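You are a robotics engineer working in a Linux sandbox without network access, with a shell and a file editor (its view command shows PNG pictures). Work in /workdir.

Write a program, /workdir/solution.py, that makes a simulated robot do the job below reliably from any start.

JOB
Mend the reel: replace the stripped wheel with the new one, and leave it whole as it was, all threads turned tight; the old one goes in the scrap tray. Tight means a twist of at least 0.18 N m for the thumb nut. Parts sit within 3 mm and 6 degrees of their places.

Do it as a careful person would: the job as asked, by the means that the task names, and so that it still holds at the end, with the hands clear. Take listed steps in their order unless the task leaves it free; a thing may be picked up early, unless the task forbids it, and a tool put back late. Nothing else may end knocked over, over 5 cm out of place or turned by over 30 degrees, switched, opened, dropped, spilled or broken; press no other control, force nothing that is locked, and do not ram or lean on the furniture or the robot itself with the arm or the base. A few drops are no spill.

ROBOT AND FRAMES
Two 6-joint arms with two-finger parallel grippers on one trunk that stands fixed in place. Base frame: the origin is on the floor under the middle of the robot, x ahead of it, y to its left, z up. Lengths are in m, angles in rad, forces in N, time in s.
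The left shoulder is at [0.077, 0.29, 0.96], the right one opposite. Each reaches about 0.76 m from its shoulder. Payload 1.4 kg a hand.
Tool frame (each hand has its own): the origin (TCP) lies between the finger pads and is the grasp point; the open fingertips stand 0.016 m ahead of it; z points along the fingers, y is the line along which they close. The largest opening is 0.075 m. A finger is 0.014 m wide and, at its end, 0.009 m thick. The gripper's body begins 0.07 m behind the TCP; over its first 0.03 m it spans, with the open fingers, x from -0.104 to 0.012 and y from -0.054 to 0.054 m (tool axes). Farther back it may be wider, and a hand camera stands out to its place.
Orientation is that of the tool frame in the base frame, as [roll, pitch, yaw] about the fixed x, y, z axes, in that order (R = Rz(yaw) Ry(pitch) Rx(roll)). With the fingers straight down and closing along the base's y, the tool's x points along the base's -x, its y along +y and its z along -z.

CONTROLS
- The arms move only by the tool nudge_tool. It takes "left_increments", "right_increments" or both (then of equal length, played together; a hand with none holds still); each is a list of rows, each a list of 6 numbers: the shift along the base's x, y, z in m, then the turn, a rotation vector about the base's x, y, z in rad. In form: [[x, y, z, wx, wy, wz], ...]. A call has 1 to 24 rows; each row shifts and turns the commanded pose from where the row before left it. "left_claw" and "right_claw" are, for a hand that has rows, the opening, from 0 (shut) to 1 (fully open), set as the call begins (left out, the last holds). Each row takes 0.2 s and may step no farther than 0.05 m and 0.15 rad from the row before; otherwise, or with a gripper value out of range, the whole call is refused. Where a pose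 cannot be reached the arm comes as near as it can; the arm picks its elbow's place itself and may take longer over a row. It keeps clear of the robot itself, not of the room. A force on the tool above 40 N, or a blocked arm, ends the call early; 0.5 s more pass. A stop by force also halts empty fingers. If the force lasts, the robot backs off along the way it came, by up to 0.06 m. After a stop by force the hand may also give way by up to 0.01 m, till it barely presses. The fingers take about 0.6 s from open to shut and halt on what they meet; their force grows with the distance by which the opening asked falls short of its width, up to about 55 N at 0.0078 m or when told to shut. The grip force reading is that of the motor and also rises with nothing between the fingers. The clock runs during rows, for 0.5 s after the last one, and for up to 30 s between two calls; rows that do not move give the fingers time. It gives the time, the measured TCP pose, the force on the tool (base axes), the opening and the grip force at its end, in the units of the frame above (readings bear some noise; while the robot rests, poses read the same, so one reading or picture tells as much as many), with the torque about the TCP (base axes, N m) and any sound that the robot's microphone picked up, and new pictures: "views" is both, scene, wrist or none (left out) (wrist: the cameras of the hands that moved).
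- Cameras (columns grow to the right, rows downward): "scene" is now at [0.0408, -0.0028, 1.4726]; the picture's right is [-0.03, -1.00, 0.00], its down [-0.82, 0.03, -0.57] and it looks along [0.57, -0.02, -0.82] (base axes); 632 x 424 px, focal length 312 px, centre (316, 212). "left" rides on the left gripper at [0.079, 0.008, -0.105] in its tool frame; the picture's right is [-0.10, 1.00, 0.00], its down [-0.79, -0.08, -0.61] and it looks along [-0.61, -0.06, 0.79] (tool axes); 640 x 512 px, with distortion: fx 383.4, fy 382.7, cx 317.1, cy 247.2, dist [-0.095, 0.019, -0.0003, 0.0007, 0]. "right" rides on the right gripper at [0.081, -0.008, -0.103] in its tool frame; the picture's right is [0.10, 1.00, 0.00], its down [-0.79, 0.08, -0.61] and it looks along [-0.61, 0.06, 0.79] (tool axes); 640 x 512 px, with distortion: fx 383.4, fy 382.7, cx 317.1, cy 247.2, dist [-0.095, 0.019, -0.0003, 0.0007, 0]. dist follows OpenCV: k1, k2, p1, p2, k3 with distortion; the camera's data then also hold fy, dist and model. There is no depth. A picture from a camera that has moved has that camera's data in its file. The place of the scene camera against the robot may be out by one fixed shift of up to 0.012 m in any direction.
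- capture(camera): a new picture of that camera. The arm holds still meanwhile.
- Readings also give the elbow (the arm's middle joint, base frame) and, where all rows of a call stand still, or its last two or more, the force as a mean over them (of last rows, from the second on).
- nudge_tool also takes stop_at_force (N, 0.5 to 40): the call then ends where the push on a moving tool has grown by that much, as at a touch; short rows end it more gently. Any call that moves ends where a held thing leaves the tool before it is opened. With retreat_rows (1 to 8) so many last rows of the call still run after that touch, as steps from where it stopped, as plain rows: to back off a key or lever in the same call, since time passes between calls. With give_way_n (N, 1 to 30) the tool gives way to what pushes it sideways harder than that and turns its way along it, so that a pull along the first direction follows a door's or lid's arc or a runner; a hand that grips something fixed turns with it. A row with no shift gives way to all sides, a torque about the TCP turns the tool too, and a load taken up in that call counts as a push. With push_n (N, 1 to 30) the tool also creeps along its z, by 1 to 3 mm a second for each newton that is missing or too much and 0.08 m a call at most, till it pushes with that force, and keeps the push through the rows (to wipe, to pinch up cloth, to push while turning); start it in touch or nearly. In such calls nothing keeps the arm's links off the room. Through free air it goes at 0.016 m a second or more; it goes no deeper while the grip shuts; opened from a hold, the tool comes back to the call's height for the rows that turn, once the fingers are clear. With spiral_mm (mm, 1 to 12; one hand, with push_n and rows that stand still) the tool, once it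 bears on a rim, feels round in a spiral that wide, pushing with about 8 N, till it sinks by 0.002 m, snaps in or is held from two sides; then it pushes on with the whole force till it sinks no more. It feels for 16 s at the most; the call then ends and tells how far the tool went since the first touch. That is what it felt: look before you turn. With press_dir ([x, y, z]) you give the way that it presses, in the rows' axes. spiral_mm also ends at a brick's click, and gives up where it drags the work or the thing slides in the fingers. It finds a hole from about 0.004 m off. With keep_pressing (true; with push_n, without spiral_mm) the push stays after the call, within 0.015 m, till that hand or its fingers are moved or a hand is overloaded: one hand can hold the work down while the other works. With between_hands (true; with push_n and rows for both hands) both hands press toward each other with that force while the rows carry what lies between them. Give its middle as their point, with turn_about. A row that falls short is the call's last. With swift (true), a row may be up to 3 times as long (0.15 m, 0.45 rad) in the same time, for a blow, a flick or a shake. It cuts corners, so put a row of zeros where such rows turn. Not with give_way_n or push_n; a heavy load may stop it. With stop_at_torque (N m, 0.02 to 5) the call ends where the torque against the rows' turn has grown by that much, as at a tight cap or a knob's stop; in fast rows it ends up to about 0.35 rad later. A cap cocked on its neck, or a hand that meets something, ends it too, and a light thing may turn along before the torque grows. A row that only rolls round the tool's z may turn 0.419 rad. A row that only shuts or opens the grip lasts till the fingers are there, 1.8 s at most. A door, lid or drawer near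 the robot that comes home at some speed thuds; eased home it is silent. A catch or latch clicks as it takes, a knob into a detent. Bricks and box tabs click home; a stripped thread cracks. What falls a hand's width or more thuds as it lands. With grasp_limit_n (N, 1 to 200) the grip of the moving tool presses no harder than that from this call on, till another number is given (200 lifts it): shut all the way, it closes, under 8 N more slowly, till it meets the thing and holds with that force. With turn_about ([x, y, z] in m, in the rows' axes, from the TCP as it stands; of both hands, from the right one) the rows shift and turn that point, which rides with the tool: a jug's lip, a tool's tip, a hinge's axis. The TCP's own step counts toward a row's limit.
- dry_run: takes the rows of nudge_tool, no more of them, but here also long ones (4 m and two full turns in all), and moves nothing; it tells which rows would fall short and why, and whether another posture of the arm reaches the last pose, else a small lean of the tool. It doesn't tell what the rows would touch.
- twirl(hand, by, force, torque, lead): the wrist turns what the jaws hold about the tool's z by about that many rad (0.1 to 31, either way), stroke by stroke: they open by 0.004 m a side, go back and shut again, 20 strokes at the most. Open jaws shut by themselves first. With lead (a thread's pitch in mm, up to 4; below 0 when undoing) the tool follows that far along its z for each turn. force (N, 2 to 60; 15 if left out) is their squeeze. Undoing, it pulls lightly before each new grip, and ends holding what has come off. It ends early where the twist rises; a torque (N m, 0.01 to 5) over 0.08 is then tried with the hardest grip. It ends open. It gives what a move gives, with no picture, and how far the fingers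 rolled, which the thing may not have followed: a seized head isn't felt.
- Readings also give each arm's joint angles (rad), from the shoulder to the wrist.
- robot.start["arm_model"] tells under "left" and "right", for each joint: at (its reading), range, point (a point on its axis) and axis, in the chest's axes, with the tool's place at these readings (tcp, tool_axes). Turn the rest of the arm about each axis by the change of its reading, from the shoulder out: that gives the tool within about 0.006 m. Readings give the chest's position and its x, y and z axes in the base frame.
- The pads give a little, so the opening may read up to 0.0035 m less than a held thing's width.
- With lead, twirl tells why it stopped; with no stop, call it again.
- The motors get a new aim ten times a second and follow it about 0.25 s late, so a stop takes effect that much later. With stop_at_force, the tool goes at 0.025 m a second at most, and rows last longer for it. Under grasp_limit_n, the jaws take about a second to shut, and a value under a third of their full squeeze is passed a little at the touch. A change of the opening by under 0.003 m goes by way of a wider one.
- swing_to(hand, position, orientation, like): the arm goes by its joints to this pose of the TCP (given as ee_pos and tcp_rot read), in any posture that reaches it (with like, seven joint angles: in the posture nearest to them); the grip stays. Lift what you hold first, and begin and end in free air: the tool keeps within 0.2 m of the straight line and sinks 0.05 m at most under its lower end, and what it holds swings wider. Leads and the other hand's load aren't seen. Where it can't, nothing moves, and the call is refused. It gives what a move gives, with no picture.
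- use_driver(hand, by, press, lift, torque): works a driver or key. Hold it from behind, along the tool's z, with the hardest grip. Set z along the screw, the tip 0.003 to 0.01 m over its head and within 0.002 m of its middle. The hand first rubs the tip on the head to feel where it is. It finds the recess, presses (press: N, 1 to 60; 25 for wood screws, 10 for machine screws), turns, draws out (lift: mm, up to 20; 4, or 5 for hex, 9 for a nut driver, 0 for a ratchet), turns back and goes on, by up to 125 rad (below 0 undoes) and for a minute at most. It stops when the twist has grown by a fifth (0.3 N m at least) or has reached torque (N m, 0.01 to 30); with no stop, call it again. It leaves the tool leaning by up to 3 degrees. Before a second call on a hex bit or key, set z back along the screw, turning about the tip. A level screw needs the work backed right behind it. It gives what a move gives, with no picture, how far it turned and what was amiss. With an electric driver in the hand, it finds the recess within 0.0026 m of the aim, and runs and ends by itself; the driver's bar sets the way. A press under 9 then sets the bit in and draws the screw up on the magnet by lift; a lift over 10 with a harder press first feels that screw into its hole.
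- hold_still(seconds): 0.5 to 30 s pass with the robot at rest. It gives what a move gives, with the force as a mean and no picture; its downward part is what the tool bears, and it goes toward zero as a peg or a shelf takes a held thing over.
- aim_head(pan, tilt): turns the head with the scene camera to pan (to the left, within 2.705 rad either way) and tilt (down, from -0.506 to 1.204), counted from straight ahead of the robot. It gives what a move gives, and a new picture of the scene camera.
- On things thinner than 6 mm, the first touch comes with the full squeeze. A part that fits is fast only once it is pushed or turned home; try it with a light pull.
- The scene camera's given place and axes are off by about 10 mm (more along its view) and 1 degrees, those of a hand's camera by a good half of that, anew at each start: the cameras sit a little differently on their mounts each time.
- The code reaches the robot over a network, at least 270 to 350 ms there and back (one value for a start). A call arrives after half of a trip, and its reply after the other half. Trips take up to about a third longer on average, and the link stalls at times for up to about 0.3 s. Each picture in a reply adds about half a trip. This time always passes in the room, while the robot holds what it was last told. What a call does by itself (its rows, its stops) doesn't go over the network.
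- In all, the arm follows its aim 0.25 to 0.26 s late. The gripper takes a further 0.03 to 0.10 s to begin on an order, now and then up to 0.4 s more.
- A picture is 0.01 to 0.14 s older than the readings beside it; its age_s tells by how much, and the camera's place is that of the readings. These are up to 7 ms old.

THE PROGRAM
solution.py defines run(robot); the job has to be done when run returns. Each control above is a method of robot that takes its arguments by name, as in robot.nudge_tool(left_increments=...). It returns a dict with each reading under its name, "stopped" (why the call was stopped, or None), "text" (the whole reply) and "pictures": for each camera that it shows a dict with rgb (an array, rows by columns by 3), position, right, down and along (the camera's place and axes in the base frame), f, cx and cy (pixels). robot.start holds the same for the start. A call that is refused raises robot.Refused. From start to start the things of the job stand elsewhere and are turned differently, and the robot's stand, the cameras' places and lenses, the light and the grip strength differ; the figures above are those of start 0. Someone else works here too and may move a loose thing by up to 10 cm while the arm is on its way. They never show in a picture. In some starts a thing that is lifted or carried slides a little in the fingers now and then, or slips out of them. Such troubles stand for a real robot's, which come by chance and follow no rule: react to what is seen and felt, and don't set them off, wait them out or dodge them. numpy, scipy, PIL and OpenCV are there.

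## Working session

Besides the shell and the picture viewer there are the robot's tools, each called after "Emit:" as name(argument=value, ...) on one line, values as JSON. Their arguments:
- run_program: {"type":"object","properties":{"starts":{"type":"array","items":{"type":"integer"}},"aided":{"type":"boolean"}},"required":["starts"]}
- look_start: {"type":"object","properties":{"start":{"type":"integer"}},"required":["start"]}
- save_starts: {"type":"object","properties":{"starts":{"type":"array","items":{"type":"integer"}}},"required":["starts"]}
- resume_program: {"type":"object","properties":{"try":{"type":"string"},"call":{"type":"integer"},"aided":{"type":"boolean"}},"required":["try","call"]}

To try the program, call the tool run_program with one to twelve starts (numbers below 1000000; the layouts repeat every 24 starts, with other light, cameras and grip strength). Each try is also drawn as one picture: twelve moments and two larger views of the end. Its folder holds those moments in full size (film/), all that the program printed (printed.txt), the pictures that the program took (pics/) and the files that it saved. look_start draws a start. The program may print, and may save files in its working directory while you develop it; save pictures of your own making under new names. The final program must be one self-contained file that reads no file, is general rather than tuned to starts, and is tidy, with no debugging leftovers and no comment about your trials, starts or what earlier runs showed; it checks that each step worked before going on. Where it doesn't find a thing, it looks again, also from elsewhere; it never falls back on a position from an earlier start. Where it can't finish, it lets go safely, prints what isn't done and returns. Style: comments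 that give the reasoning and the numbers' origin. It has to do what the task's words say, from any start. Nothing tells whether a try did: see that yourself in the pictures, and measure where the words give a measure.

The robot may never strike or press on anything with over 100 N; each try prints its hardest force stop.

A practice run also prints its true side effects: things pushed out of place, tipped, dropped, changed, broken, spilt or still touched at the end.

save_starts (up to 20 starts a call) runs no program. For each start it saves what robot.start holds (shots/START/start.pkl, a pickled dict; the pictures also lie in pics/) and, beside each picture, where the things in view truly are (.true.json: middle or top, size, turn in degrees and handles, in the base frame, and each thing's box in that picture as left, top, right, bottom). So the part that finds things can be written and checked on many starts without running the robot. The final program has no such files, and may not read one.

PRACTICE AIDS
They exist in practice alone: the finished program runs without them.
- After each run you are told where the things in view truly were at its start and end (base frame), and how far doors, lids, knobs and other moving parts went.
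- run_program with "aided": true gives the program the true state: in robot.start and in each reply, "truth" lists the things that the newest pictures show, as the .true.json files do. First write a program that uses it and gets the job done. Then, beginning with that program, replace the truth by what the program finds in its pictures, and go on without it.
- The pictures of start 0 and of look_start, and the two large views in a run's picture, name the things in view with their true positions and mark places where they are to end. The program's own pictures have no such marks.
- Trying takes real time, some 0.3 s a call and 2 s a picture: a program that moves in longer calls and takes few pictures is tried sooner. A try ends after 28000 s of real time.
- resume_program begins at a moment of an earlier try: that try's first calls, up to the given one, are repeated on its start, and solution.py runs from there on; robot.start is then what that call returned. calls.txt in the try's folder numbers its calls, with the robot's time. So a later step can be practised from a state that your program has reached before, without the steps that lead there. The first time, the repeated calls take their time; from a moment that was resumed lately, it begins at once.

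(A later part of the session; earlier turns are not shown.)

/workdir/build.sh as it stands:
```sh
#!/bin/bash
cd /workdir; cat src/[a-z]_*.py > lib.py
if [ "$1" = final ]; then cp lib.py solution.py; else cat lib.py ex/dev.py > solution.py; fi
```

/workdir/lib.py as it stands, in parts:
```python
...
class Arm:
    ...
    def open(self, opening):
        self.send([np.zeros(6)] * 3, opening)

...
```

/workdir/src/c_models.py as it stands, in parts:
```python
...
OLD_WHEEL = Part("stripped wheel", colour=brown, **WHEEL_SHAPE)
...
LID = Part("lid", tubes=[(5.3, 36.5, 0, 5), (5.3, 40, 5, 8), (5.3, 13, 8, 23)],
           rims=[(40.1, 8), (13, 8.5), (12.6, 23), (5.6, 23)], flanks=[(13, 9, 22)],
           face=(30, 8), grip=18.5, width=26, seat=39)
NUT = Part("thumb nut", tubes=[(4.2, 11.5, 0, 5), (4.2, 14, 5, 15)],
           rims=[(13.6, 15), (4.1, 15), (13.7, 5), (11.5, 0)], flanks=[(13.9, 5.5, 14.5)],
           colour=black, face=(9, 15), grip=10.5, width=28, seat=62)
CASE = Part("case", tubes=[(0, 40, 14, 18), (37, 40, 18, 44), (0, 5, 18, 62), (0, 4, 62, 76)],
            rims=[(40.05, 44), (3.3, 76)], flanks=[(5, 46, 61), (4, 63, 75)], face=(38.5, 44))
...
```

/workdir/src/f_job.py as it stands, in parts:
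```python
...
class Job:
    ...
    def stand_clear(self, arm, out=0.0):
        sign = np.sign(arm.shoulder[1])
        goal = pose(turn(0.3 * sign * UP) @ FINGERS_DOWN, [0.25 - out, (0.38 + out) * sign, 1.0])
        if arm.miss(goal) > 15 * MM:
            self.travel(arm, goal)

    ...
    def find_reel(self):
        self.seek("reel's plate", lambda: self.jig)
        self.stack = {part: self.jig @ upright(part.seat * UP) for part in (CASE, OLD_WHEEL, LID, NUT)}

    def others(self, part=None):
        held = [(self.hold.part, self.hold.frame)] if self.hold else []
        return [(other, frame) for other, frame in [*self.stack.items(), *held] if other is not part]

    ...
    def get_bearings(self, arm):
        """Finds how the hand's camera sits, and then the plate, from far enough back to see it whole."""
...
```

```bash
cd /workdir; python - <<'E'
s=open('/workdir/src/f_job.py').read()
s=s.replace('''for part in (CASE, OLD_WHEEL, LID, NUT)}
''','''for part in (CASE, OLD_WHEEL, LID, NUT)}
        for arm in self.arms[::-1]:
            self.get_bearings(arm)
            self.stand_clear(arm)
''')
open('/workdir/src/f_job.py','w').write(s)
E
sh build.sh
```

```text
(no output)
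```

Emit:
run_program(starts=[5], aided=true)

```text
start 5: the program ran to its end; ended at 1154 s after 562 calls; force stops 0; side effects: reel nut is still touched; picture: runs/015_start5/film.png
truly, at the start (base frame, m): reel case middle [0.401, -0.17, 0.785], turned -90.0 degrees; new wheel middle [0.386, -0.32, 0.752], turned 152.0 degrees; reel lid middle [0.39, -0.17, 0.79], turned -90.0 degrees; thumb nut middle [0.39, -0.17, 0.809], turned -90.0 degrees; scrap tray top [0.5, 0.02, 0.744], turned -90.0 degrees; scrap tray middle [0.5, 0.02, 0.755], turned -90.0 degrees; leaflet middle [0.651, -0.281, 0.873], turned -100.0 degrees
truly, at the end (base frame, m): reel case middle [0.402, -0.17, 0.785], turned -90.0 degrees; new wheel middle [0.392, -0.169, 0.77], turned 169.0 degrees; reel lid middle [0.391, -0.17, 0.79], turned -85.0 degrees; thumb nut middle [0.388, -0.17, 0.835], turned -140.0 degrees; stripped wheel middle [0.485, 0.011, 0.756], turned -75.0 degrees; scrap tray top [0.5, 0.02, 0.744], turned -90.0 degrees; scrap tray middle [0.5, 0.02, 0.755], turned -90.0 degrees; leaflet middle [0.651, -0.281, 0.873], turned -100.0 degrees
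joints allow a turn about the tool's z of: [2.094, -2.094]"]
[ 556 1143.9]       mv r  3 by[-0.24 -0.39 -3.  ] err[-0.91  0.14 -0.79] [-0.02  0.31 -0.06] w25.9 tw0.00 contact
[ 557 1145.7]   !! nudge_tool None ["right joints allow a turn about the tool's z of: [2.094, -2.094]"]
[ 557 1145.7]       mv r  3 by[ 0.91 -0.14 -3.  ] err[-0.39 -0.04 -0.18] [-0.11  0.29 -0.09] w25.9 tw0.05 contact
[ 558 1147.5]   !! nudge_tool None ["right joints allow a turn about the tool's z of: [2.094, -2.094]"]
[ 558 1147.5]       mv r  3 by[ 0.39  0.04 -3.  ] err[-0.32 -0.13  2.85] [-0.12  0.29 -0.1 ] w25.9 tw-0.02 contact
[ 559 1149.2]   !! nudge_tool None ["right joints allow a turn about the tool's z of: [2.094, -2.094]"]
[ 559 1149.2]       mv r  3 by[ 0.32  0.13 -5.  ] err[-0.27  0.33  4.77] [-0.07  0.21  0.04] w25.9 tw-0.01 contact
[ 559 1149.2]   lower -> 0.002
The thumb nut is held up 2 mm above its seat; lining it up again.
[ 560 1150.5]   !! nudge_tool None ["right joints allow a turn about the tool's z of: [2.094, -2.094]"]
[ 561 1152.2]   !! nudge_tool None ["right joints allow a turn about the tool's z of: [2.094, -2.094]"]
[ 561 1152.2]       mv r  3 by[0.   0.   4.88] err[ 1.27  0.44 -0.95] [ 0.33 -0.51  0.06] w25.9 tw0.02 
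[ 562 1153.9]   !! nudge_tool None ["right joints allow a turn about the tool's z of: [2.094, -2.094]"]
[ 562 1153.9]       mv r  3 by[-1.27 -0.44  5.83] err[1.   0.87 2.36] [ 0.07 -0.13 -0.03] w25.9 tw0.04 
[ 562 1153.9] CRASH ^^^^^^^^
  File "solution.py", line 1509, in run
    Job(robot).mend()
    ~~~~~~~~~~~~~~~^^
  File "solution.py", line 1579, in g
    _say(name, *map(_brief, a)); r = f(self, *a, **k)
                                     ~^^^^^^^^^^^^^^^
  File "solution.py", line 1504, in mend
    self.mount(part)
    ~~~~~~~~~~^^^^^^
  File "solution.py", line 1579, in g
    _say(name, *map(_brief, a)); r = f(self, *a, **k)
                                     ~^^^^^^^^^^^^^^^
  File "solution.py", line 1492, in mount
    self.set_on_post(arm, post_yaw)
    ~~~~~~~~~~~~~~~~^^^^^^^^^^^^^^^
  File "solution.py", line 1579, in g
    _say(name, *map(_brief, a)); r = f(self, *a, **k)
                                     ~^^^^^^^^^^^^^^^
  File "solution.py", line 1354, in set_on_post
    raise Trouble(f"the {part.name} does not go onto the post")
<run_path>.Trouble: the thumb nut does not go onto the post

[ 562 1153.9] END real 802 cpu 79 [array([ 1.17, 14.36, 10.42,  3.97,  3.34,  3.38]), array([ 4. , 11. ,  7.5,  4. ,  4. ,  6. ])]
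```

```bash
cd /workdir; wc -l lib.py; grep -v "allow a turn" runs/015_start5/printed.txt | cut -c1-190 | head -130
```

```text
1509 lib.py
[   0    0.0] mend
[   0    0.0] find_reel
[   0    0.0] seek reel's plate function
[   0    0.0] look_over_bench 0
[   1    2.5]       mv r  7 by[ -47.15 -121.29   29.1 ] err[-0.89 -1.19  0.62] [-0.23 -0.08  0.18] w75.1 tw-0.08 
[   2    6.8]       mv l 16 by[-24.4  373.24   3.87] err[-1.6   1.13 -1.64] [ 0.64  0.38 -0.09] w74.9 tw0.04 
[   3    8.4]   seek -> [ 403. -153.  753.]
[   3    8.4] get_bearings left
[   4   15.3]       mv l 19 by[  58.09 -406.82  -46.29] err[1.62 0.19 1.26] [-0.58  0.1  -0.09] w74.9 tw0.05 
[   5   15.3]     plate ok  n116 sh1.00 st1.7 d[-15.51 -24.57  -8.48] r[-2.47 -0.14  1.94] prior[20.74 21.36 20.04] sd[0.83 0.57 1.16]
[   6   21.0]       mv l 18 by[-74.26 381.92  37.44] err[-0.6   0.66 -2.04] [-0.08  0.14 -0.41] w74.9 tw0.05 
[   6   21.0] get_bearings right
[   7   25.2]       mv r 11 by[ 87.79 200.17 -48.55] err[-1.47 -0.79 -1.5 ] [-0.06  0.41 -0.23] w75.1 tw-0.03 
[   8   25.2]     plate ok  n110 sh1.00 st1.5 d[-14.09 -17.01 -14.18] r[-0.55  1.21 -2.83] prior[21.94 20.28 18.89] sd[0.75 1.03 0.62]
[   9   29.6]       mv r 12 by[ -98.28 -215.58   34.9 ] err[1.63 1.72 0.24] [-0.01 -0.08  0.14] w75.1 tw-0.05 
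[   9   29.6] remove_nut
[   9   29.6] unscrew
[   9   29.6] plan_strokes
[   9   29.6]   plan_strokes -> (right, 0.406, 1.396)
[   9   29.6] come_over_post right 0.406 0.262 0.044
[   9   29.6] get_bearings right
[  10   34.2]       mv r 15 by[ 148.83  224.61 -133.35] err[-0.46 -2.23  1.26] [ 0.16 -0.42 -0.01] w75.1 tw-0.03 
[  12   35.9]     plate ok  n82 sh0.95 st0.4 d[ 0.21  1.19 -0.02] r[ 0.06 -0.11 -0.12] prior[3.63 3.53 2.48] sd[0.44 0.48 0.21]
[  12   35.9]     fit lid            ok  n76 sh0.80 st0.1 at[ 0.16 -0.12 39.01] tilt[ 0. -0.] d[ 0.16 -0.12  0.01]  T[ 390. -170.  790.] y-90 t0
[  12   35.9]   come_over_post -> View
[  12   35.9]     fit thumb nut      ok  n44 sh0.79 st1.7 at[ 0.22 -0.19 61.05] tilt[ 0.7  -0.03] d[ 0.07 -0.07 -4.7 ]  T[ 390. -170.  809.] y-90 t0
[  13   38.6]       mv r  3 by[-0.36  2.16 -1.  ] err[ 1.29  0.69 -0.3 ] [ 0.02 -0.29  0.43] w44.1 tw0.01 
[  14   40.8]       mv r  5 by[ -1.29  -0.69 -31.15] err[2.02 0.64 1.19] [ 0.05 -0.03 -0.15] w44.1 tw0.07 
[  15   42.4]       mv r  3 by[0.01 0.   0.  ] err[-0.42 -0.59 -1.21] [-0.07  0.23 -0.13] w44.1 tw-0.01 
[  16   42.4]     plate ok  n79 sh0.92 st0.7 d[ 0.47 -1.02 -0.42] r[ 0.09  0.02 -0.2 ] prior[2.24 2.01 1.78] sd[0.22 0.29 0.15]
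[  17   47.0]       mv r 13 by[ 2.79 -1.44 -0.01] err[-1.96 -0.55 -2.3 ] [-0.2   0.01 -0.25] w44.1 tw-0.05 
[  18   47.0]     plate ok  n55 sh0.90 st0.5 d[-0.82 -0.99 -0.16] r[ 0.17  0.15 -0.13] prior[3.51 3.26 2.1 ] sd[0.39 0.31 0.24]
[  18   47.0] grip_nut right -0.990 -0.001
[  19   53.5]       mv r 23 by[-1.86  3.11  1.33] err[-0.31  1.23 -0.35] [0.11 0.44 0.45] w44.1 tw0.04 
[  20   53.5]     plate ok  n70 sh0.91 st0.5 d[-0.23  0.18  0.21] r[-0.08 -0.37  0.02] prior[3.29 3.04 2.  ] sd[0.28 0.25 0.17]
[  20   53.5]     fit lid            ok  n66 sh0.73 st0.1 at[ 0.02 -0.15 39.  ] tilt[ 0.   -0.01] d[-0.14 -0.04 -0.  ]  T[ 390. -170.  790.] y-90 t0
[  20   53.5]     fit thumb nut      ok  n34 sh0.45 st0.3 at[ 0.01 -0.2  61.44] tilt[0.2  0.16] d[-0.01 -0.05  0.39]  T[ 390. -170.  809.] y-90 t0
[  21   56.1]       mv r  3 by[ 0.07 -1.12 -0.52] err[ 0.72  0.02 -0.79] [-0.13  0.18  0.02] w44.1 tw0.05 
[  22   58.0]       mv r  3 by[-0.72 -0.02  0.79] err[ 0.64  0.47 -0.41] [-0.15  0.11 -0.06] w44.1 tw0.07 
[  23   59.7]       mv r  3 by[-0.64 -0.47  0.41] err[-0.93 -1.6  -0.66] [-0.02  0.21 -0.27] w44.1 tw-0.03 
[  24   61.5]       mv r  3 by[0.93 1.6  0.66] err[-0.65 -0.21  0.05] [-0.05 -0.03  0.07] w44.1 tw-0.02 
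[  24   61.5] close_on right thumb nut [ 403. -153.  814.] [ 0.  0. -0.]
[  25   64.0]   grip_nut -> -0.001
[  25   64.0] turn_nut right 1.803
[  26   69.9]       mv r 23 by[ 1.15 -4.69 -0.43] err[ 0.79 -1.07  1.29] [ 0.07  0.68 -0.63] w26.5 tw-0.03 contact
[  26   69.9]   turn_nut -> (2.777, None)
[  28   72.8] grip_nut right -0.990 -0.000
[  29   78.7]       mv r 23 by[-3.08  5.24  0.75] err[3.06 1.35 0.12] [-0.27  0.34  0.47] w44.4 tw0.05 
[  30   78.7]     plate ok  n71 sh0.89 st0.1 d[ 0.06 -0.07 -0.11] r[ 0.01 -0.01  0.04] prior[2.06 2.44 1.66] sd[0.29 0.25 0.17]
[  30   78.7]     fit lid            ok  n66 sh0.85 st0.5 at[ 0.6  -0.93 39.02] tilt[ 0. -0.] d[ 0.58 -0.78  0.02]  T[ 390. -171.  790.] y-89 t0
[  30   78.7]     fit thumb nut      ok  n51 sh0.67 st0.5 at[ 0.51 -1.04 62.  ] tilt[ 0.2  -0.08] d[-0.09 -0.11  0.  ]  T[ 390. -171.  810.] y69 t0
[  31   81.3]       mv r  3 by[-2.41 -2.18 -1.72] err[ 1.09  0.47 -1.56] [-0.17  0.24 -0.16] w44.4 tw0.03 
[  32   83.1]       mv r  3 by[-1.09 -0.47  1.56] err[ 0.27 -0.43 -1.08] [-0.09  0.17 -0.12] w44.4 tw-0.01 
[  33   84.8]       mv r  3 by[-0.27  0.43  1.08] err[-0.33  0.64 -0.83] [-0.09  0.17  0.18] w44.4 tw-0.06 
[  34   86.5]       mv r  3 by[ 0.33 -0.64  0.83] err[ 0.51 -0.07  0.79] [ 0.15 -0.24 -0.11] w44.4 tw0.04 
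[  35   88.3]       mv r  3 by[-0.51  0.07 -0.79] err[-0.54  0.24  0.54] [-0.16 -0.14  0.16] w44.4 tw0.01 
[  35   88.3] close_on right thumb nut [ 403. -154.  815.] [ 0.  0. -0.]
[  36   90.7]   grip_nut -> 0.000
[  36   90.7] turn_nut right 1.803
[  37   96.5]       mv r 23 by[ 2.64 -4.64 -0.43] err[-0.14 -1.07  1.62] [ 0.16  0.54 -0.41] w26.4 tw-0.09 contact
[  37   96.5]   turn_nut -> (2.782, None)
[  39   99.5] grip_nut right -0.990 0.001
[  40  105.4]       mv r 23 by[-1.88  5.63 -0.02] err[2.55 0.39 0.7 ] [-0.23 -0.04  0.05] w44.5 tw0.04 
[  41  105.4]     plate ok  n67 sh0.88 st0.1 d[0.06 0.08 0.09] r[-0.05 -0.03  0.04] prior[1.96 2.3  1.63] sd[0.31 0.28 0.17]
[  41  105.4]     fit lid            ok  n60 sh0.67 st0.3 at[ 0.37 -1.4  39.02] tilt[ 0.01 -0.  ] d[-0.23 -0.47  0.02]  T[ 390. -171.  790.] y-88 t0
[  41  105.4]     fit thumb nut      ok  n53 sh0.60 st1.0 at[ 0.15 -1.54 62.44] tilt[-0.21 -0.34] d[-0.22 -0.14 -0.11]  T[ 390. -171.  811.] y-131 t0
[  42  108.2]       mv r  3 by[-2.73 -0.81 -2.23] err[4.21 0.19 2.79] [-0.06 -0.18 -0.13] w44.5 tw-0.07 
[  43  109.9]       mv r  3 by[-4.21 -0.19 -2.79] err[-1.36 -0.89 -2.15] [-0.24  0.32 -0.19] w44.5 tw0.01 
[  44  111.6]       mv r  3 by[1.36 0.89 2.15] err[ 0.54  0.1  -0.41] [-0.06 -0.18  0.04] w44.5 tw-0.04 
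[  44  111.6] close_on right thumb nut [ 403. -154.  815.] [ 0.  0. -0.]
[  45  114.1]   grip_nut -> 0.000
[  45  114.1] turn_nut right 1.803
[  46  120.0]       mv r 23 by[ 1.51 -4.74 -0.44] err[-0.41  0.08  0.66] [ 0.15  0.16 -0.4 ] w25.7 tw-0.06 contact
[  46  120.0]   turn_nut -> (2.782, None)
[  48  123.0] grip_nut right -0.990 0.001
[  49  128.9]       mv r 23 by[-1.65  4.32  1.48] err[ 1.31 -0.36 -0.45] [ 0.21 -0.27  0.21] w43.6 tw0.05 
[  50  128.9]     plate ok  n68 sh0.91 st0.2 d[-0.    0.34 -0.02] r[-0.05 -0.03 -0.04] prior[1.92 2.22 1.61] sd[0.3  0.27 0.17]
[  50  128.9]     fit lid            ok  n62 sh0.66 st0.2 at[ 0.05 -1.47 39.  ] tilt[-0. -0.] d[-0.32 -0.07 -0.  ]  T[ 390. -171.  790.] y-88 t0
[  50  128.9]     fit thumb nut      ok  n51 sh0.59 st0.4 at[-0.05 -1.54 62.95] tilt[-0.31 -0.4 ] d[-0.1  -0.07 -0.05]  T[ 390. -171.  811.] y28 t0
[  51  131.7]       mv r  3 by[-1.6   0.56 -1.1 ] err[-0.36  0.36  0.39] [-0.36  0.25  0.12] w43.6 tw0.07 
[  51  131.7] close_on right thumb nut [ 403. -154.  816.] [0. 0. 0.]
[  52  134.2]   grip_nut -> 0.001
[  52  134.2] turn_nut right 1.803
[  53  140.1]       mv r 23 by[ 2.23 -5.59 -0.44] err[ 0.25 -0.76  1.42] [-0.04 -0.06 -0.06] w26.5 tw-0.10 contact
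[  53  140.1]   turn_nut -> (2.791, None)
[  55  143.0] grip_nut right -0.990 0.002
[  56  148.9]       mv r 23 by[-2.68  5.05  0.56] err[-1.93 -0.17 -0.6 ] [-0.22  0.08  0.19] w44.3 tw0.05 
[  57  148.9]     plate ok  n66 sh0.90 st0.2 d[-0.19  0.13 -0.05] r[-0.05 -0.08  0.03] prior[1.9  2.22 1.59] sd[0.29 0.28 0.17]
[  57  148.9]     fit lid            ok  n59 sh0.63 st0.0 at[ 0.03 -1.41 39.  ] tilt[-0. -0.] d[-0.02  0.06  0.  ]  T[ 390. -171.  790.] y-88 t0
[  57  148.9]     fit thumb nut      ok  n45 sh0.52 st0.5 at[-0.   -1.51 63.56] tilt[ 0.02 -0.57] d[-0.04 -0.1   0.06]  T[ 390. -171.  812.] y-172 t0
[  58  151.5]       mv r  3 by[ 1.8   0.33 -0.85] err[ 0.47  0.74 -0.42] [-0.09 -0.1   0.03] w44.3 tw0.07 
[  59  153.3]       mv r  3 by[-0.47 -0.74  0.42] err[-0.16 -0.34  0.18] [-0.15  0.09 -0.06] w44.3 tw-0.03 
[  59  153.3] close_on right thumb nut [ 403. -154.  816.] [ 0.  0. -0.]
[  60  155.8]   grip_nut -> 0.002
[  60  155.8] turn_nut right 1.803
[  61  161.7]       mv r 23 by[ 2.06 -3.93 -0.44] err[ 0.28 -0.42  1.06] [-0.25  0.14 -0.74] w26.4 tw-0.04 contact
[  61  161.7]   turn_nut -> (2.779, None)
[  63  164.5] grip_nut right -0.990 0.002
[  64  170.3]       mv r 23 by[-2.38  4.75  1.3 ] err[ 1.46  0.97 -1.59] [0.1  0.03 1.13] w44.3 tw0.03 
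[  65  170.3]     plate ok  n67 sh0.88 st0.2 d[ 0.16  0.11 -0.01] r[-0.   -0.1   0.02] prior[1.9  2.18 1.6 ] sd[0.29 0.27 0.17]
[  65  170.3]     fit lid            ok  n62 sh0.66 st0.1 at[ 0.1  -1.26 39.  ] tilt[-0.   -0.01] d[0.07 0.15 0.  ]  T[ 390. -171.  790.] y-88 t0
[  65  170.3]     fit thumb nut      ok  n46 sh0.53 st0.5 at[-0.   -1.35 64.25] tilt[-0.21 -0.57] d[-0.1  -0.09  0.13]  T[ 390. -171.  812.] y-13 t0
[  66  172.9]       mv r  3 by[-1.19 -0.71  0.24] err[ 1.22  0.36 -0.2 ] [-0.15 -0.2  -0.14] w44.3 tw0.05 
[  67  174.7]       mv r  3 by[-1.22 -0.36  0.2 ] err[-3.34 -1.68 -1.23] [-0.47  0.61 -0.19] w44.3 tw0.07 
[  68  176.4]       mv r  3 by[3.34 1.68 1.23] err[3.24 0.36 1.94] [-0.06 -0.38 -0.26] w44.3 tw-0.02 
[  69  178.1]       mv r  3 by[-3.24 -0.36 -1.94] err[0.85 0.58 0.43] [ 0.06 -0.15 -0.  ] w44.3 tw-0.06 
[  70  179.9]       mv r  3 by[-0.85 -0.58 -0.43] err[-1.6  -1.05 -0.53] [ 0.02  0.09 -0.04] w44.3 tw-0.02 
[  70  179.9] close_on right thumb nut [ 403. -154.  817.] [0. 0. 0.]
[  71  182.8]   grip_nut -> 0.002
[  71  182.8] turn_nut right 1.803
[  72  188.6]       mv r 23 by[ 3.26 -4.63 -0.45] err[ 0.32 -0.44  1.08] [-0.31 -0.04 -0.42] w25.8 tw-0.08 contact
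[  72  188.6]   turn_nut -> (2.782, None)
[  74  191.7] grip_nut right -0.990 0.003
[  75  197.5]       mv r 23 by[-2.64  5.1   1.25] err[ 0.19  0.46 -0.87] [-0.    0.09  0.51] w43.5 tw0.01 
[  76  197.5]     plate ok  n67 sh0.91 st0.2 d[ 0.06 -0.35 -0.03] r[ 0.05 -0.    0.04] prior[1.93 2.22 1.62] sd[0.3  0.28 0.17]
[  76  197.5]     fit lid            ok  n64 sh0.67 st0.1 at[ 0.12 -1.1  39.  ] tilt[-0. -0.] d[0.02 0.16 0.  ]  T[ 390. -171.  790.] y-88 t0
[  76  197.5]     fit thumb nut      ok  n51 sh0.58 st0.8 at[-0.03 -1.23 64.78] tilt[-0.72 -0.72] d[-0.15 -0.13 -0.03]  T[ 390. -171.  813.] y147 t0
[  77  200.3]       mv r  3 by[-0.08 -0.6  -0.69] err[-1.56 -0.21 -1.24] [-0.28  0.16  0.05] w43.5 tw0.03 
[  78  202.0]       mv r  3 by[1.56 0.21 1.24] err[0.93 0.5  0.85] [-0.06 -0.16 -0.05] w43.5 tw0.00 
[  79  203.7]       mv r  3 by[-0.93 -0.5  -0.85] err[1.81 0.28 0.75] [ 0.04 -0.36 -0.18] w43.5 tw-0.03 
[  80  205.4]       mv r  3 by[-1.81 -0.28 -0.75] err[-0.78 -0.49  0.06] [-0.2   0.09  0.07] w43.5 tw-0.03 
[  81  207.1]       mv r  3 by[ 0.78  0.49 -0.06] err[ 1.54  0.81 -0.15] [ 0.08 -0.31 -0.03] w43.5 tw0.07 
[  81  207.1] close_on right thumb nut [ 403. -154.  817.] [ 0.  0. -0.]
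[  82  209.6]   grip_nut -> 0.003
[  82  209.6] turn_nut right 1.803
[  83  215.6]       mv r 23 by[ 0.46 -4.76 -0.44] err[-0.11  0.22  1.21] [-0.01  0.04 -0.63] w26.3 tw-0.06 contact
[  83  215.6]   turn_nut -> (2.784, None)
[  85  218.6] grip_nut right -0.990 0.003
[  86  224.5]       mv r 23 by[-1.6   4.22  0.95] err[-0.38 -0.32 -2.69] [0.06 0.13 0.82] w44.2 tw0.03 
[  87  224.5]     plate ok  n64 sh0.89 st0.1 d[-0.1   0.16 -0.08] r[0.04 0.   0.02] prior[1.92 2.2  1.59] sd[0.32 0.3  0.18]
```

View /workdir/runs/015_start5/film.png

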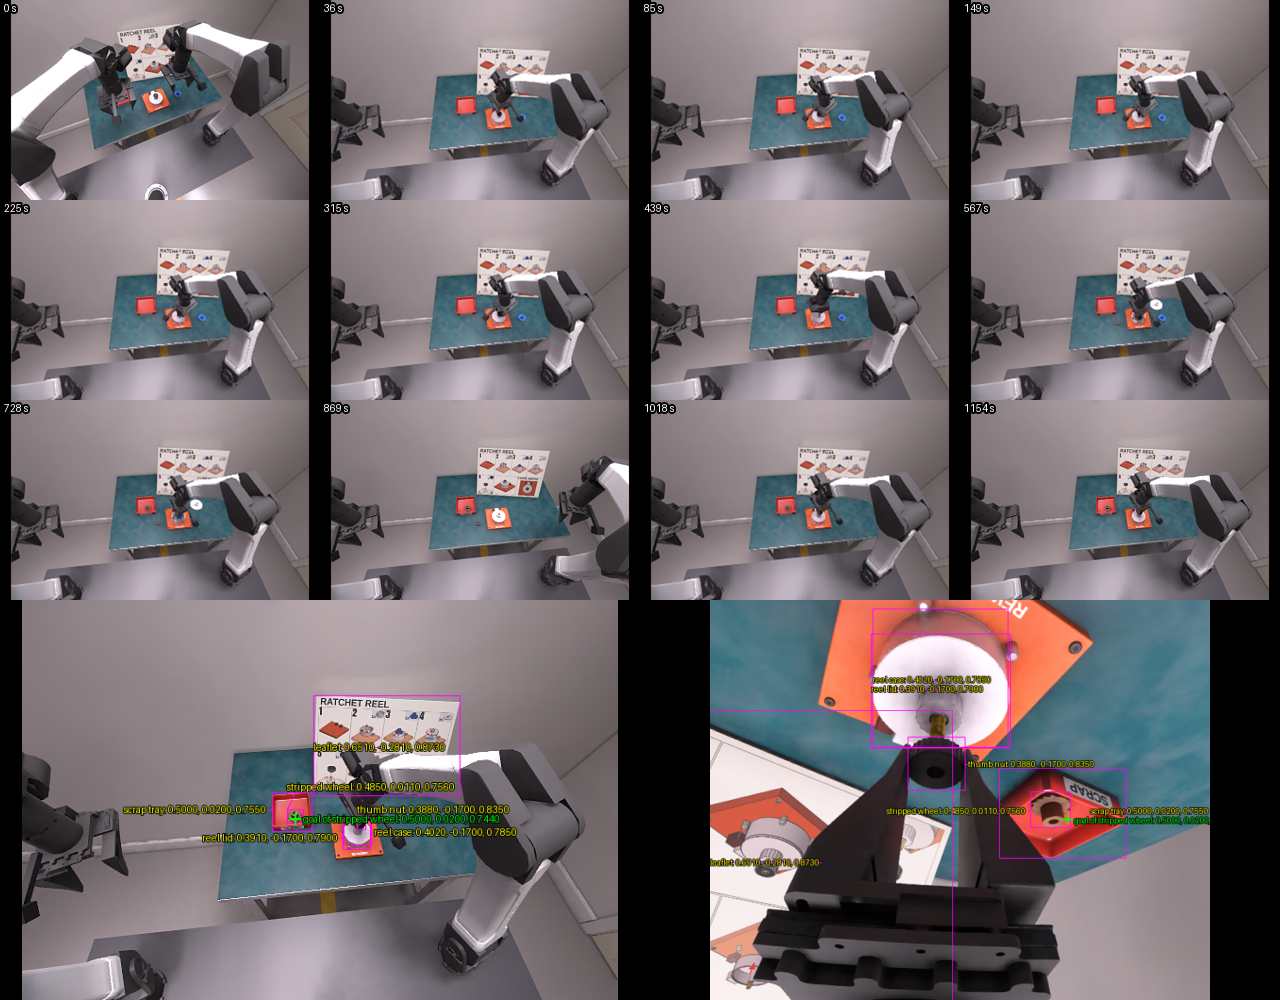

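```bash
cd /workdir && wc -l src/*.py ex/dev.py && cat build.sh && cat src/a_geom.py src/b_vision.py
```

```text
  163 src/a_geom.py
  228 src/b_vision.py
  245 src/c_models.py
  237 src/d_arm.py
  127 src/e_bench.py
  509 src/f_job.py
   87 ex/dev.py
 1596 total
#!/bin/bash
cd /workdir; cat src/[a-z]_*.py > lib.py
if [ "$1" = final ]; then cp lib.py solution.py; else cat lib.py ex/dev.py > solution.py; fi
import cv2
import numpy as np
from scipy import ndimage
from scipy.spatial.transform import Rotation

MM = 0.001
DEG = np.pi / 180
UP = np.array([0.0, 0.0, 1.0])
FINGERS_DOWN = np.diag([-1.0, 1.0, -1.0])


# ------------------------------------------------------------------------------ geometry

def turn(vector):
    return cv2.Rodrigues(np.asarray(vector, float))[0]


def turn_of(matrix):
    return Rotation.from_matrix(matrix).as_rotvec()


def pose(rotation=np.eye(3), place=(0, 0, 0)):
    result = np.eye(4)
    result[:3, :3], result[:3, 3] = rotation, place
    return result


def inverse(frame):
    return pose(frame[:3, :3].T, -frame[:3, :3].T @ frame[:3, 3])


def carry(frame, points):
    return np.asarray(points, float) @ frame[:3, :3].T + frame[:3, 3]


def gap(goal, now):
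    """Shift and turn (six numbers, outer axes) that lead from one pose to another."""
    return np.r_[goal[:3, 3] - now[:3, 3], turn_of(goal[:3, :3] @ now[:3, :3].T)]


def moved(frame, step):
    return pose(turn(step[3:]) @ frame[:3, :3], frame[:3, 3] + step[:3])


def unit(vectors):
    vectors = np.asarray(vectors, float)
    return vectors / np.maximum(np.linalg.norm(vectors, axis=-1, keepdims=True), 1e-12)


def squared_up(matrix):
    return Rotation.from_matrix(matrix).as_matrix()


def wrapped(angle):
    return (angle + np.pi) % (2 * np.pi) - np.pi


def heading(angle):
    return np.stack([np.cos(angle), np.sin(angle), np.zeros_like(angle)], -1)


def bearing(vector):
    return np.arctan2(vector[1], vector[0])


def upright(place, yaw=0.0):
    return pose(turn(yaw * UP), place)


def shifted(frame, shift):
    return pose(frame[:3, :3], frame[:3, 3] + shift)


def swung(frame, rotation, pivot):
    """The frame, turned by a rotation vector about a point."""
    matrix = turn(rotation)
    return pose(matrix, pivot - matrix @ pivot) @ frame


def tilt_of(frame):
    return np.arccos(frame[2, 2].clip(-1, 1))


def levelled(frame):
    """The frame, stood upright by the shortest turn."""
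    return pose(turn(unit(np.cross(frame[:3, 2], UP)) * tilt_of(frame)) @ frame[:3, :3], frame[:3, 3])


def spread(shifts, turns, axes=np.eye(3)):
    """Covariance of a pose, from one sigma along and about each of the axes."""
    both = np.kron(np.eye(2), axes)
    return both @ np.diag(np.r_[np.ones(3) * shifts, np.ones(3) * turns] ** 2) @ both.T


def circle(count):
    return heading(2 * np.pi * (np.arange(count) + 0.5) / count)


def cylinder(radius, low, high):
    return np.r_[radius * circle(24) + low * UP, radius * circle(24) + high * UP]


def box(xs, ys, zs):
    return np.array([[x, y, z] for x in xs for y in ys for z in zs], float)


def lattice(*halves_and_steps):
    axes = [step * np.arange(-round(half / step), round(half / step) + 1) for half, step in halves_and_steps]
    return np.stack(np.meshgrid(*axes, indexing="ij"), -1).reshape(-1, len(axes))


class Chain:
    """Kinematics of one arm, from the robot's own arm model."""

    def __init__(self, start, side):
        model = start["arm_model"][side]
        self.used = [i for i, (low, high) in enumerate(model["range"]) if high > low]
        self.zero = np.array(model["at"])[self.used]
        self.low, self.high = np.array(model["range"])[self.used].T
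        self.points = np.array(model["point"])[self.used] + start["chest position"]
        self.axes = unit(np.array(model["axis"])[self.used])
        self.tool = pose(squared_up(np.array(model["tool_axes"]).T),
                         np.add(model["tcp"], start["chest position"]))

    def forward(self, joints):
        """Tool pose, and the place and direction of every joint's axis."""
        frame, points, axes = np.eye(4), [], []
        for axis, point, angle in zip(self.axes, self.points, joints - self.zero):
            points.append(carry(frame, point))
            axes.append(frame[:3, :3] @ axis)
            rotation = turn(axis * angle)
            frame = frame @ pose(rotation, point - rotation @ point)
        return frame @ self.tool, np.array(points), np.array(axes)

    def tool_at(self, joints):
        return self.forward(joints)[0]

    def jacobian(self, joints):
        tool, points, axes = self.forward(joints)
        return tool, np.hstack([np.cross(axes, tool[:3, 3] - points), axes]).T

    def solve(self, goal, joints):
        """Joint angles for a pose, range ignored; None where the arm is too short."""
        joints = np.array(joints, float)
        for _ in range(50):
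            tool, jacobian = self.jacobian(joints)
            error = gap(goal, tool)
            if np.abs(error).max() < 1e-6:
                return joints
            step = np.linalg.solve(jacobian.T @ jacobian + 1e-6 * np.eye(6), jacobian.T @ error)
            joints += step * min(1.0, 0.3 / np.abs(step).max())
        return None

    def facing(self, joints, goal):
        """The same joints, with the last one rolled so that the tool faces much as it does at goal."""
        tool, _, axes = self.forward(joints)
        return joints + np.eye(6)[5] * (gap(goal, tool)[3:] @ axes[5])

    def slack(self, joints):
        """Angle left to the nearest end of any joint's range."""
        return -1.0 if joints is None else np.minimum(joints - self.low, self.high - joints).min()


# ------------------------------------------------------------------------------ pictures

class View:
    """A picture with its lens and the camera's pose (x right, y down, z along the view)."""

    def __init__(self, picture, frame=None):
        self.rgb = np.asarray(picture["rgb"])[..., :3].astype(np.float32)
        self.tones = 16 * np.sqrt(self.rgb)  # spreads the darks, where the nut and fingers are
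        self.height, self.width = self.rgb.shape[:2]
        self.lens = np.array([[picture["f"], 0, picture["cx"]],
                              [0, picture.get("fy", picture["f"]), picture["cy"]], [0, 0, 1.0]])
        self.distortion = np.array(picture.get("dist", np.zeros(5)), float)
        axes = np.array([picture["right"], picture["down"], picture["along"]]).T
        self.frame = pose(squared_up(axes), picture["position"]) if frame is None else frame
        self.hidden = np.zeros((self.height, self.width), np.uint8)

    @property
    def eye(self):
        return self.frame[:3, 3]

    def project(self, points):
        local = (np.asarray(points, float) - self.eye) @ self.frame[:3, :3]
        depth = np.maximum(local[..., 2], 1e-3)
        x, y = local[..., 0] / depth, local[..., 1] / depth
        k1, k2, p1, p2, k3 = self.distortion
        r2 = np.minimum(x * x + y * y, 2.0)  # the polynomial holds only near the picture
        bend = 1 + r2 * (k1 + r2 * (k2 + r2 * k3))
        u = x * bend + 2 * p1 * x * y + p2 * (r2 + 2 * x * x)
        v = y * bend + 2 * p2 * x * y + p1 * (r2 + 2 * y * y)
        return np.stack([u * self.lens[0, 0] + self.lens[0, 2],
                         v * self.lens[1, 1] + self.lens[1, 2]], -1)

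    def at(self, image, pixels):
        u, v = np.moveaxis(np.round(pixels.clip(0, [self.width - 1, self.height - 1])).astype(int), -1, 0)
        return image[v, u]

    def shows(self, pixels, border=3):
        inside = ((pixels >= border) & (pixels < np.array([self.width, self.height]) - border)).all(-1)
        return inside & (self.at(self.hidden, pixels) == 0)

    def mask_of(self, points, grow=0):
        """The pixels that the convex body with these corners covers."""
        mask = np.zeros_like(self.hidden)
        hull = cv2.convexHull(np.round(self.project(points).clip(-4000, 4000)).astype(np.int32))
        cv2.fillConvexPoly(mask, hull, 1)
        if grow:
            cv2.polylines(mask, [hull], True, 1, 2 * grow)
        return mask

    def share_of(self, colour, points):
        """The share of those points in sight that have a colour, and the share that is in sight."""
        pixels = self.project(points)
        seen = self.shows(pixels)
        return (self.at(colour(self.rgb), pixels) & seen).sum() / max(seen.sum(), 1), seen.mean()


# The colours are ratios of channels, which hold through changes of exposure and a mild cast.

def channels(rgb):
    return np.moveaxis(rgb + 1, -1, 0)


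def teal(rgb):
    red, green, blue = channels(rgb)
    return (green > 1.12 * red) & (blue > 1.12 * red) & (blue < 1.4 * green) & (green > 30)


def warm(rgb):
    red, green, blue = channels(rgb)
    return (red > 1.15 * green) & (red > 1.4 * blue) & (red > 60)


def orange(rgb):
    red, green, blue = channels(rgb)
    return warm(rgb) & (green - blue > 0.13 * (red - blue))


def scarlet(rgb):
    return warm(rgb) & ~orange(rgb)


def azure(rgb):
    red, green, blue = channels(rgb)
    return (blue > 1.4 * green) & (blue > 1.6 * red) | (blue > 235) & (blue > 1.3 * red)


def brown(rgb):
    red, green, blue = channels(rgb)
    return (red > 1.05 * green) & (red > 1.1 * blue) & (red < 1.7 * green) & (red < 225)


def pale(rgb):
    return (rgb.min(-1) > 115) & (rgb.min(-1) > 0.75 * rgb.max(-1))


def black(rgb):
    return (rgb.max(-1) < 125) & (rgb[..., 0] > 0.82 * rgb[..., 1]) & (rgb[..., 0] < 1.5 * rgb[..., 1] + 8)


# ------------------------------------------------------------------------------ fitting outlines

class Edge:
    """Points along an edge of a model, in the model's own frame.

    along is the edge's direction. In a grey image, across points to the edge's darker side; in a
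    colour image any change of colour counts. least is the weakest step, in levels per pixel, that
    passes for the edge, and scatter is how far in pixels a point may lie off by chance.
    """

    def __init__(self, points, along, across, image, least=3.0, scatter=0.4):
        self.points, self.along, self.across = points, along, across
        self.image, self.least, self.scatter = image, least, scatter

    def only(self, keep):
        return Edge(self.points[keep], self.along[keep], self.across[keep], self.image, self.least,
                    self.scatter)

    def in_picture(self, view, frame):
        pixels = view.project(carry(frame, self.points))
        tangent = view.project(carry(frame, self.points + 1e-4 * self.along)) - pixels
        side = view.project(carry(frame, self.points + 1e-4 * self.across)) - pixels
        normals = unit(tangent[:, ::-1] * [-1, 1])
        return pixels, normals * np.where((normals * side).sum(1) < 0, -1, 1)[:, None]

    def strength(self, step):
        return step if self.image.ndim == 2 else np.sqrt((step ** 2).mean(-1))

    def search(self, view, frame, reach):
        """The strongest step across each point within reach pixels, to a fraction of a pixel."""
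        pixels, normals = self.in_picture(view, frame)
        offsets = np.arange(-reach - 1, reach + 1.01, 0.25)
        places = (pixels[:, None] + offsets[:, None] * normals[:, None]).clip(-9, 4000).astype(np.float32)
        profile = cv2.remap(self.image, places, None, cv2.INTER_LINEAR, borderMode=cv2.BORDER_REPLICATE)
        step = self.strength(ndimage.gaussian_filter1d(profile[:, :-4] - profile[:, 4:], 1.5, axis=1))
        rows, best = np.arange(len(step)), step[:, 1:-1].argmax(1) + 1
        before, peak, after = (step[rows, best + k] for k in (-1, 0, 1))
        bow = np.minimum(before - 2 * peak + after, -1e-9)
        offset = offsets[best + 2] + 0.25 * (0.5 * (before - after) / bow).clip(-1, 1)
        found = pixels + offset[:, None] * normals
        visible = view.shows(pixels)
        good = visible & view.shows(found) & (peak > self.least) & (peak >= np.maximum(before, after))
        return found, normals, visible, good


def line_edge(start, end, across, count, image, **options):
    start, end = np.asarray(start, float), np.asarray(end, float)
    share = 0.08 + 0.84 * (np.arange(count)[:, None] + 0.5) / count  # corners are rounded
    return Edge(start + share * (end - start), np.tile(unit(end - start), (count, 1)),
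                np.tile(across, (count, 1)), image, **options)


def round_edge(radius, centre, count, image, darker_outside=True, **options):
    radial = circle(count)
    return Edge(radius * radial + centre, np.cross(UP, radial), radial if darker_outside else -radial,
                image, **options)


def joined(edges):
    first = edges[0]
    return Edge(*(np.concatenate([getattr(edge, name) for edge in edges])
                  for name in ("points", "along", "across")), first.image, first.least, first.scatter)


class Fit:
    """Pose of a model whose edges lie on the picture's edges.

    edges_at(frame) gives the edges that can be seen with the model at that pose. The pose may leave
    the guess as covariance allows, turning about pivot. The search narrows through reaches, and
    points that disagree with the rest lose their weight.
    """

    def __init__(self, view, edges_at, guess, covariance, reaches, start=None, pivot=None):
        pivot = guess[:3, 3] if pivot is None else pivot
        prior = np.linalg.inv(covariance)

        def frame_of(y):
            return shifted(swung(guess, y[3:], pivot), y[:3])

        offset = np.eye(4) if start is None else start @ inverse(guess)
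        x = np.r_[carry(offset, pivot) - pivot, turn_of(offset[:3, :3])]
        self.frame, self.covariance, self.count, self.share, self.strain = guess, covariance, 0, 0.0, 0.0
        self.found, self.agrees = np.zeros((0, 2)), np.zeros(0, bool)
        for reach in reaches:
            edges = [edge for edge in edges_at(frame_of(x)) if len(edge.points)]
            if not edges:
                return
            searches = [edge.search(view, frame_of(x), reach) for edge in edges]
            found, normals, visible, good = (np.concatenate(column) for column in zip(*searches))
            points = np.concatenate([edge.points for edge in edges])
            scatter = np.concatenate([np.full(len(edge.points), edge.scatter) for edge in edges])

            def misfit(y):
                return ((view.project(carry(frame_of(y), points)) - found) * normals).sum(1)

            slopes = np.stack([(misfit(x + 1e-6 * axis) - misfit(x)) / 1e-6 for axis in np.eye(6)], 1)
            for ease in (1.0, 0.6, 0.3, 0.2, 0.2):
                error = misfit(x)
                weights = good / (1 + (error / np.maximum(ease * reach, scatter)) ** 2) ** 2
                # Neighbours on an edge err together: about four points tell as much as one.
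                weights /= 4 * scatter ** 2
                stiffness = slopes.T @ (slopes * weights[:, None]) + prior
                x = x - np.linalg.solve(stiffness, slopes.T @ (weights * error) + prior @ x)
        agrees = good & (np.abs(misfit(x)) < 2.5 * scatter)
        self.frame, self.covariance = frame_of(x), np.linalg.inv(stiffness)
        self.count, self.share = int(agrees.sum()), agrees.sum() / max(visible.sum(), 1)
        self.strain = np.sqrt(x @ prior @ x)
        self.found, self.agrees = found[good], agrees[good]


def best_of(view, edges_at, frames, shifts, cap=6.0, blur=1.5):
    """That one of frames, moved by that one of shifts, at which the model's edges show best."""
    slopes, best = {}, (-np.inf, frames[0])
    for frame in frames:
        score = np.zeros(len(shifts))
        for edge in edges_at(frame):
            if id(edge.image) not in slopes:
                smooth = cv2.GaussianBlur(edge.image, (0, 0), blur)
                slopes[id(edge.image)] = np.stack([cv2.Sobel(smooth, cv2.CV_32F, *order) / -8
                                                   for order in ((1, 0), (0, 1))], -1)
            normals = edge.in_picture(view, frame)[1].astype(np.float32)
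            pixels = view.project(carry(frame, edge.points)[None] + shifts[:, None])
            step = np.einsum("sp...k,pk->sp...", view.at(slopes[id(edge.image)], pixels), normals)
            score += (edge.strength(step).clip(-cap, cap) * view.shows(pixels)).sum(1)
        if score.max() > best[0]:
            best = score.max(), shifted(frame, shifts[score.argmax()])
    return best[1]
```

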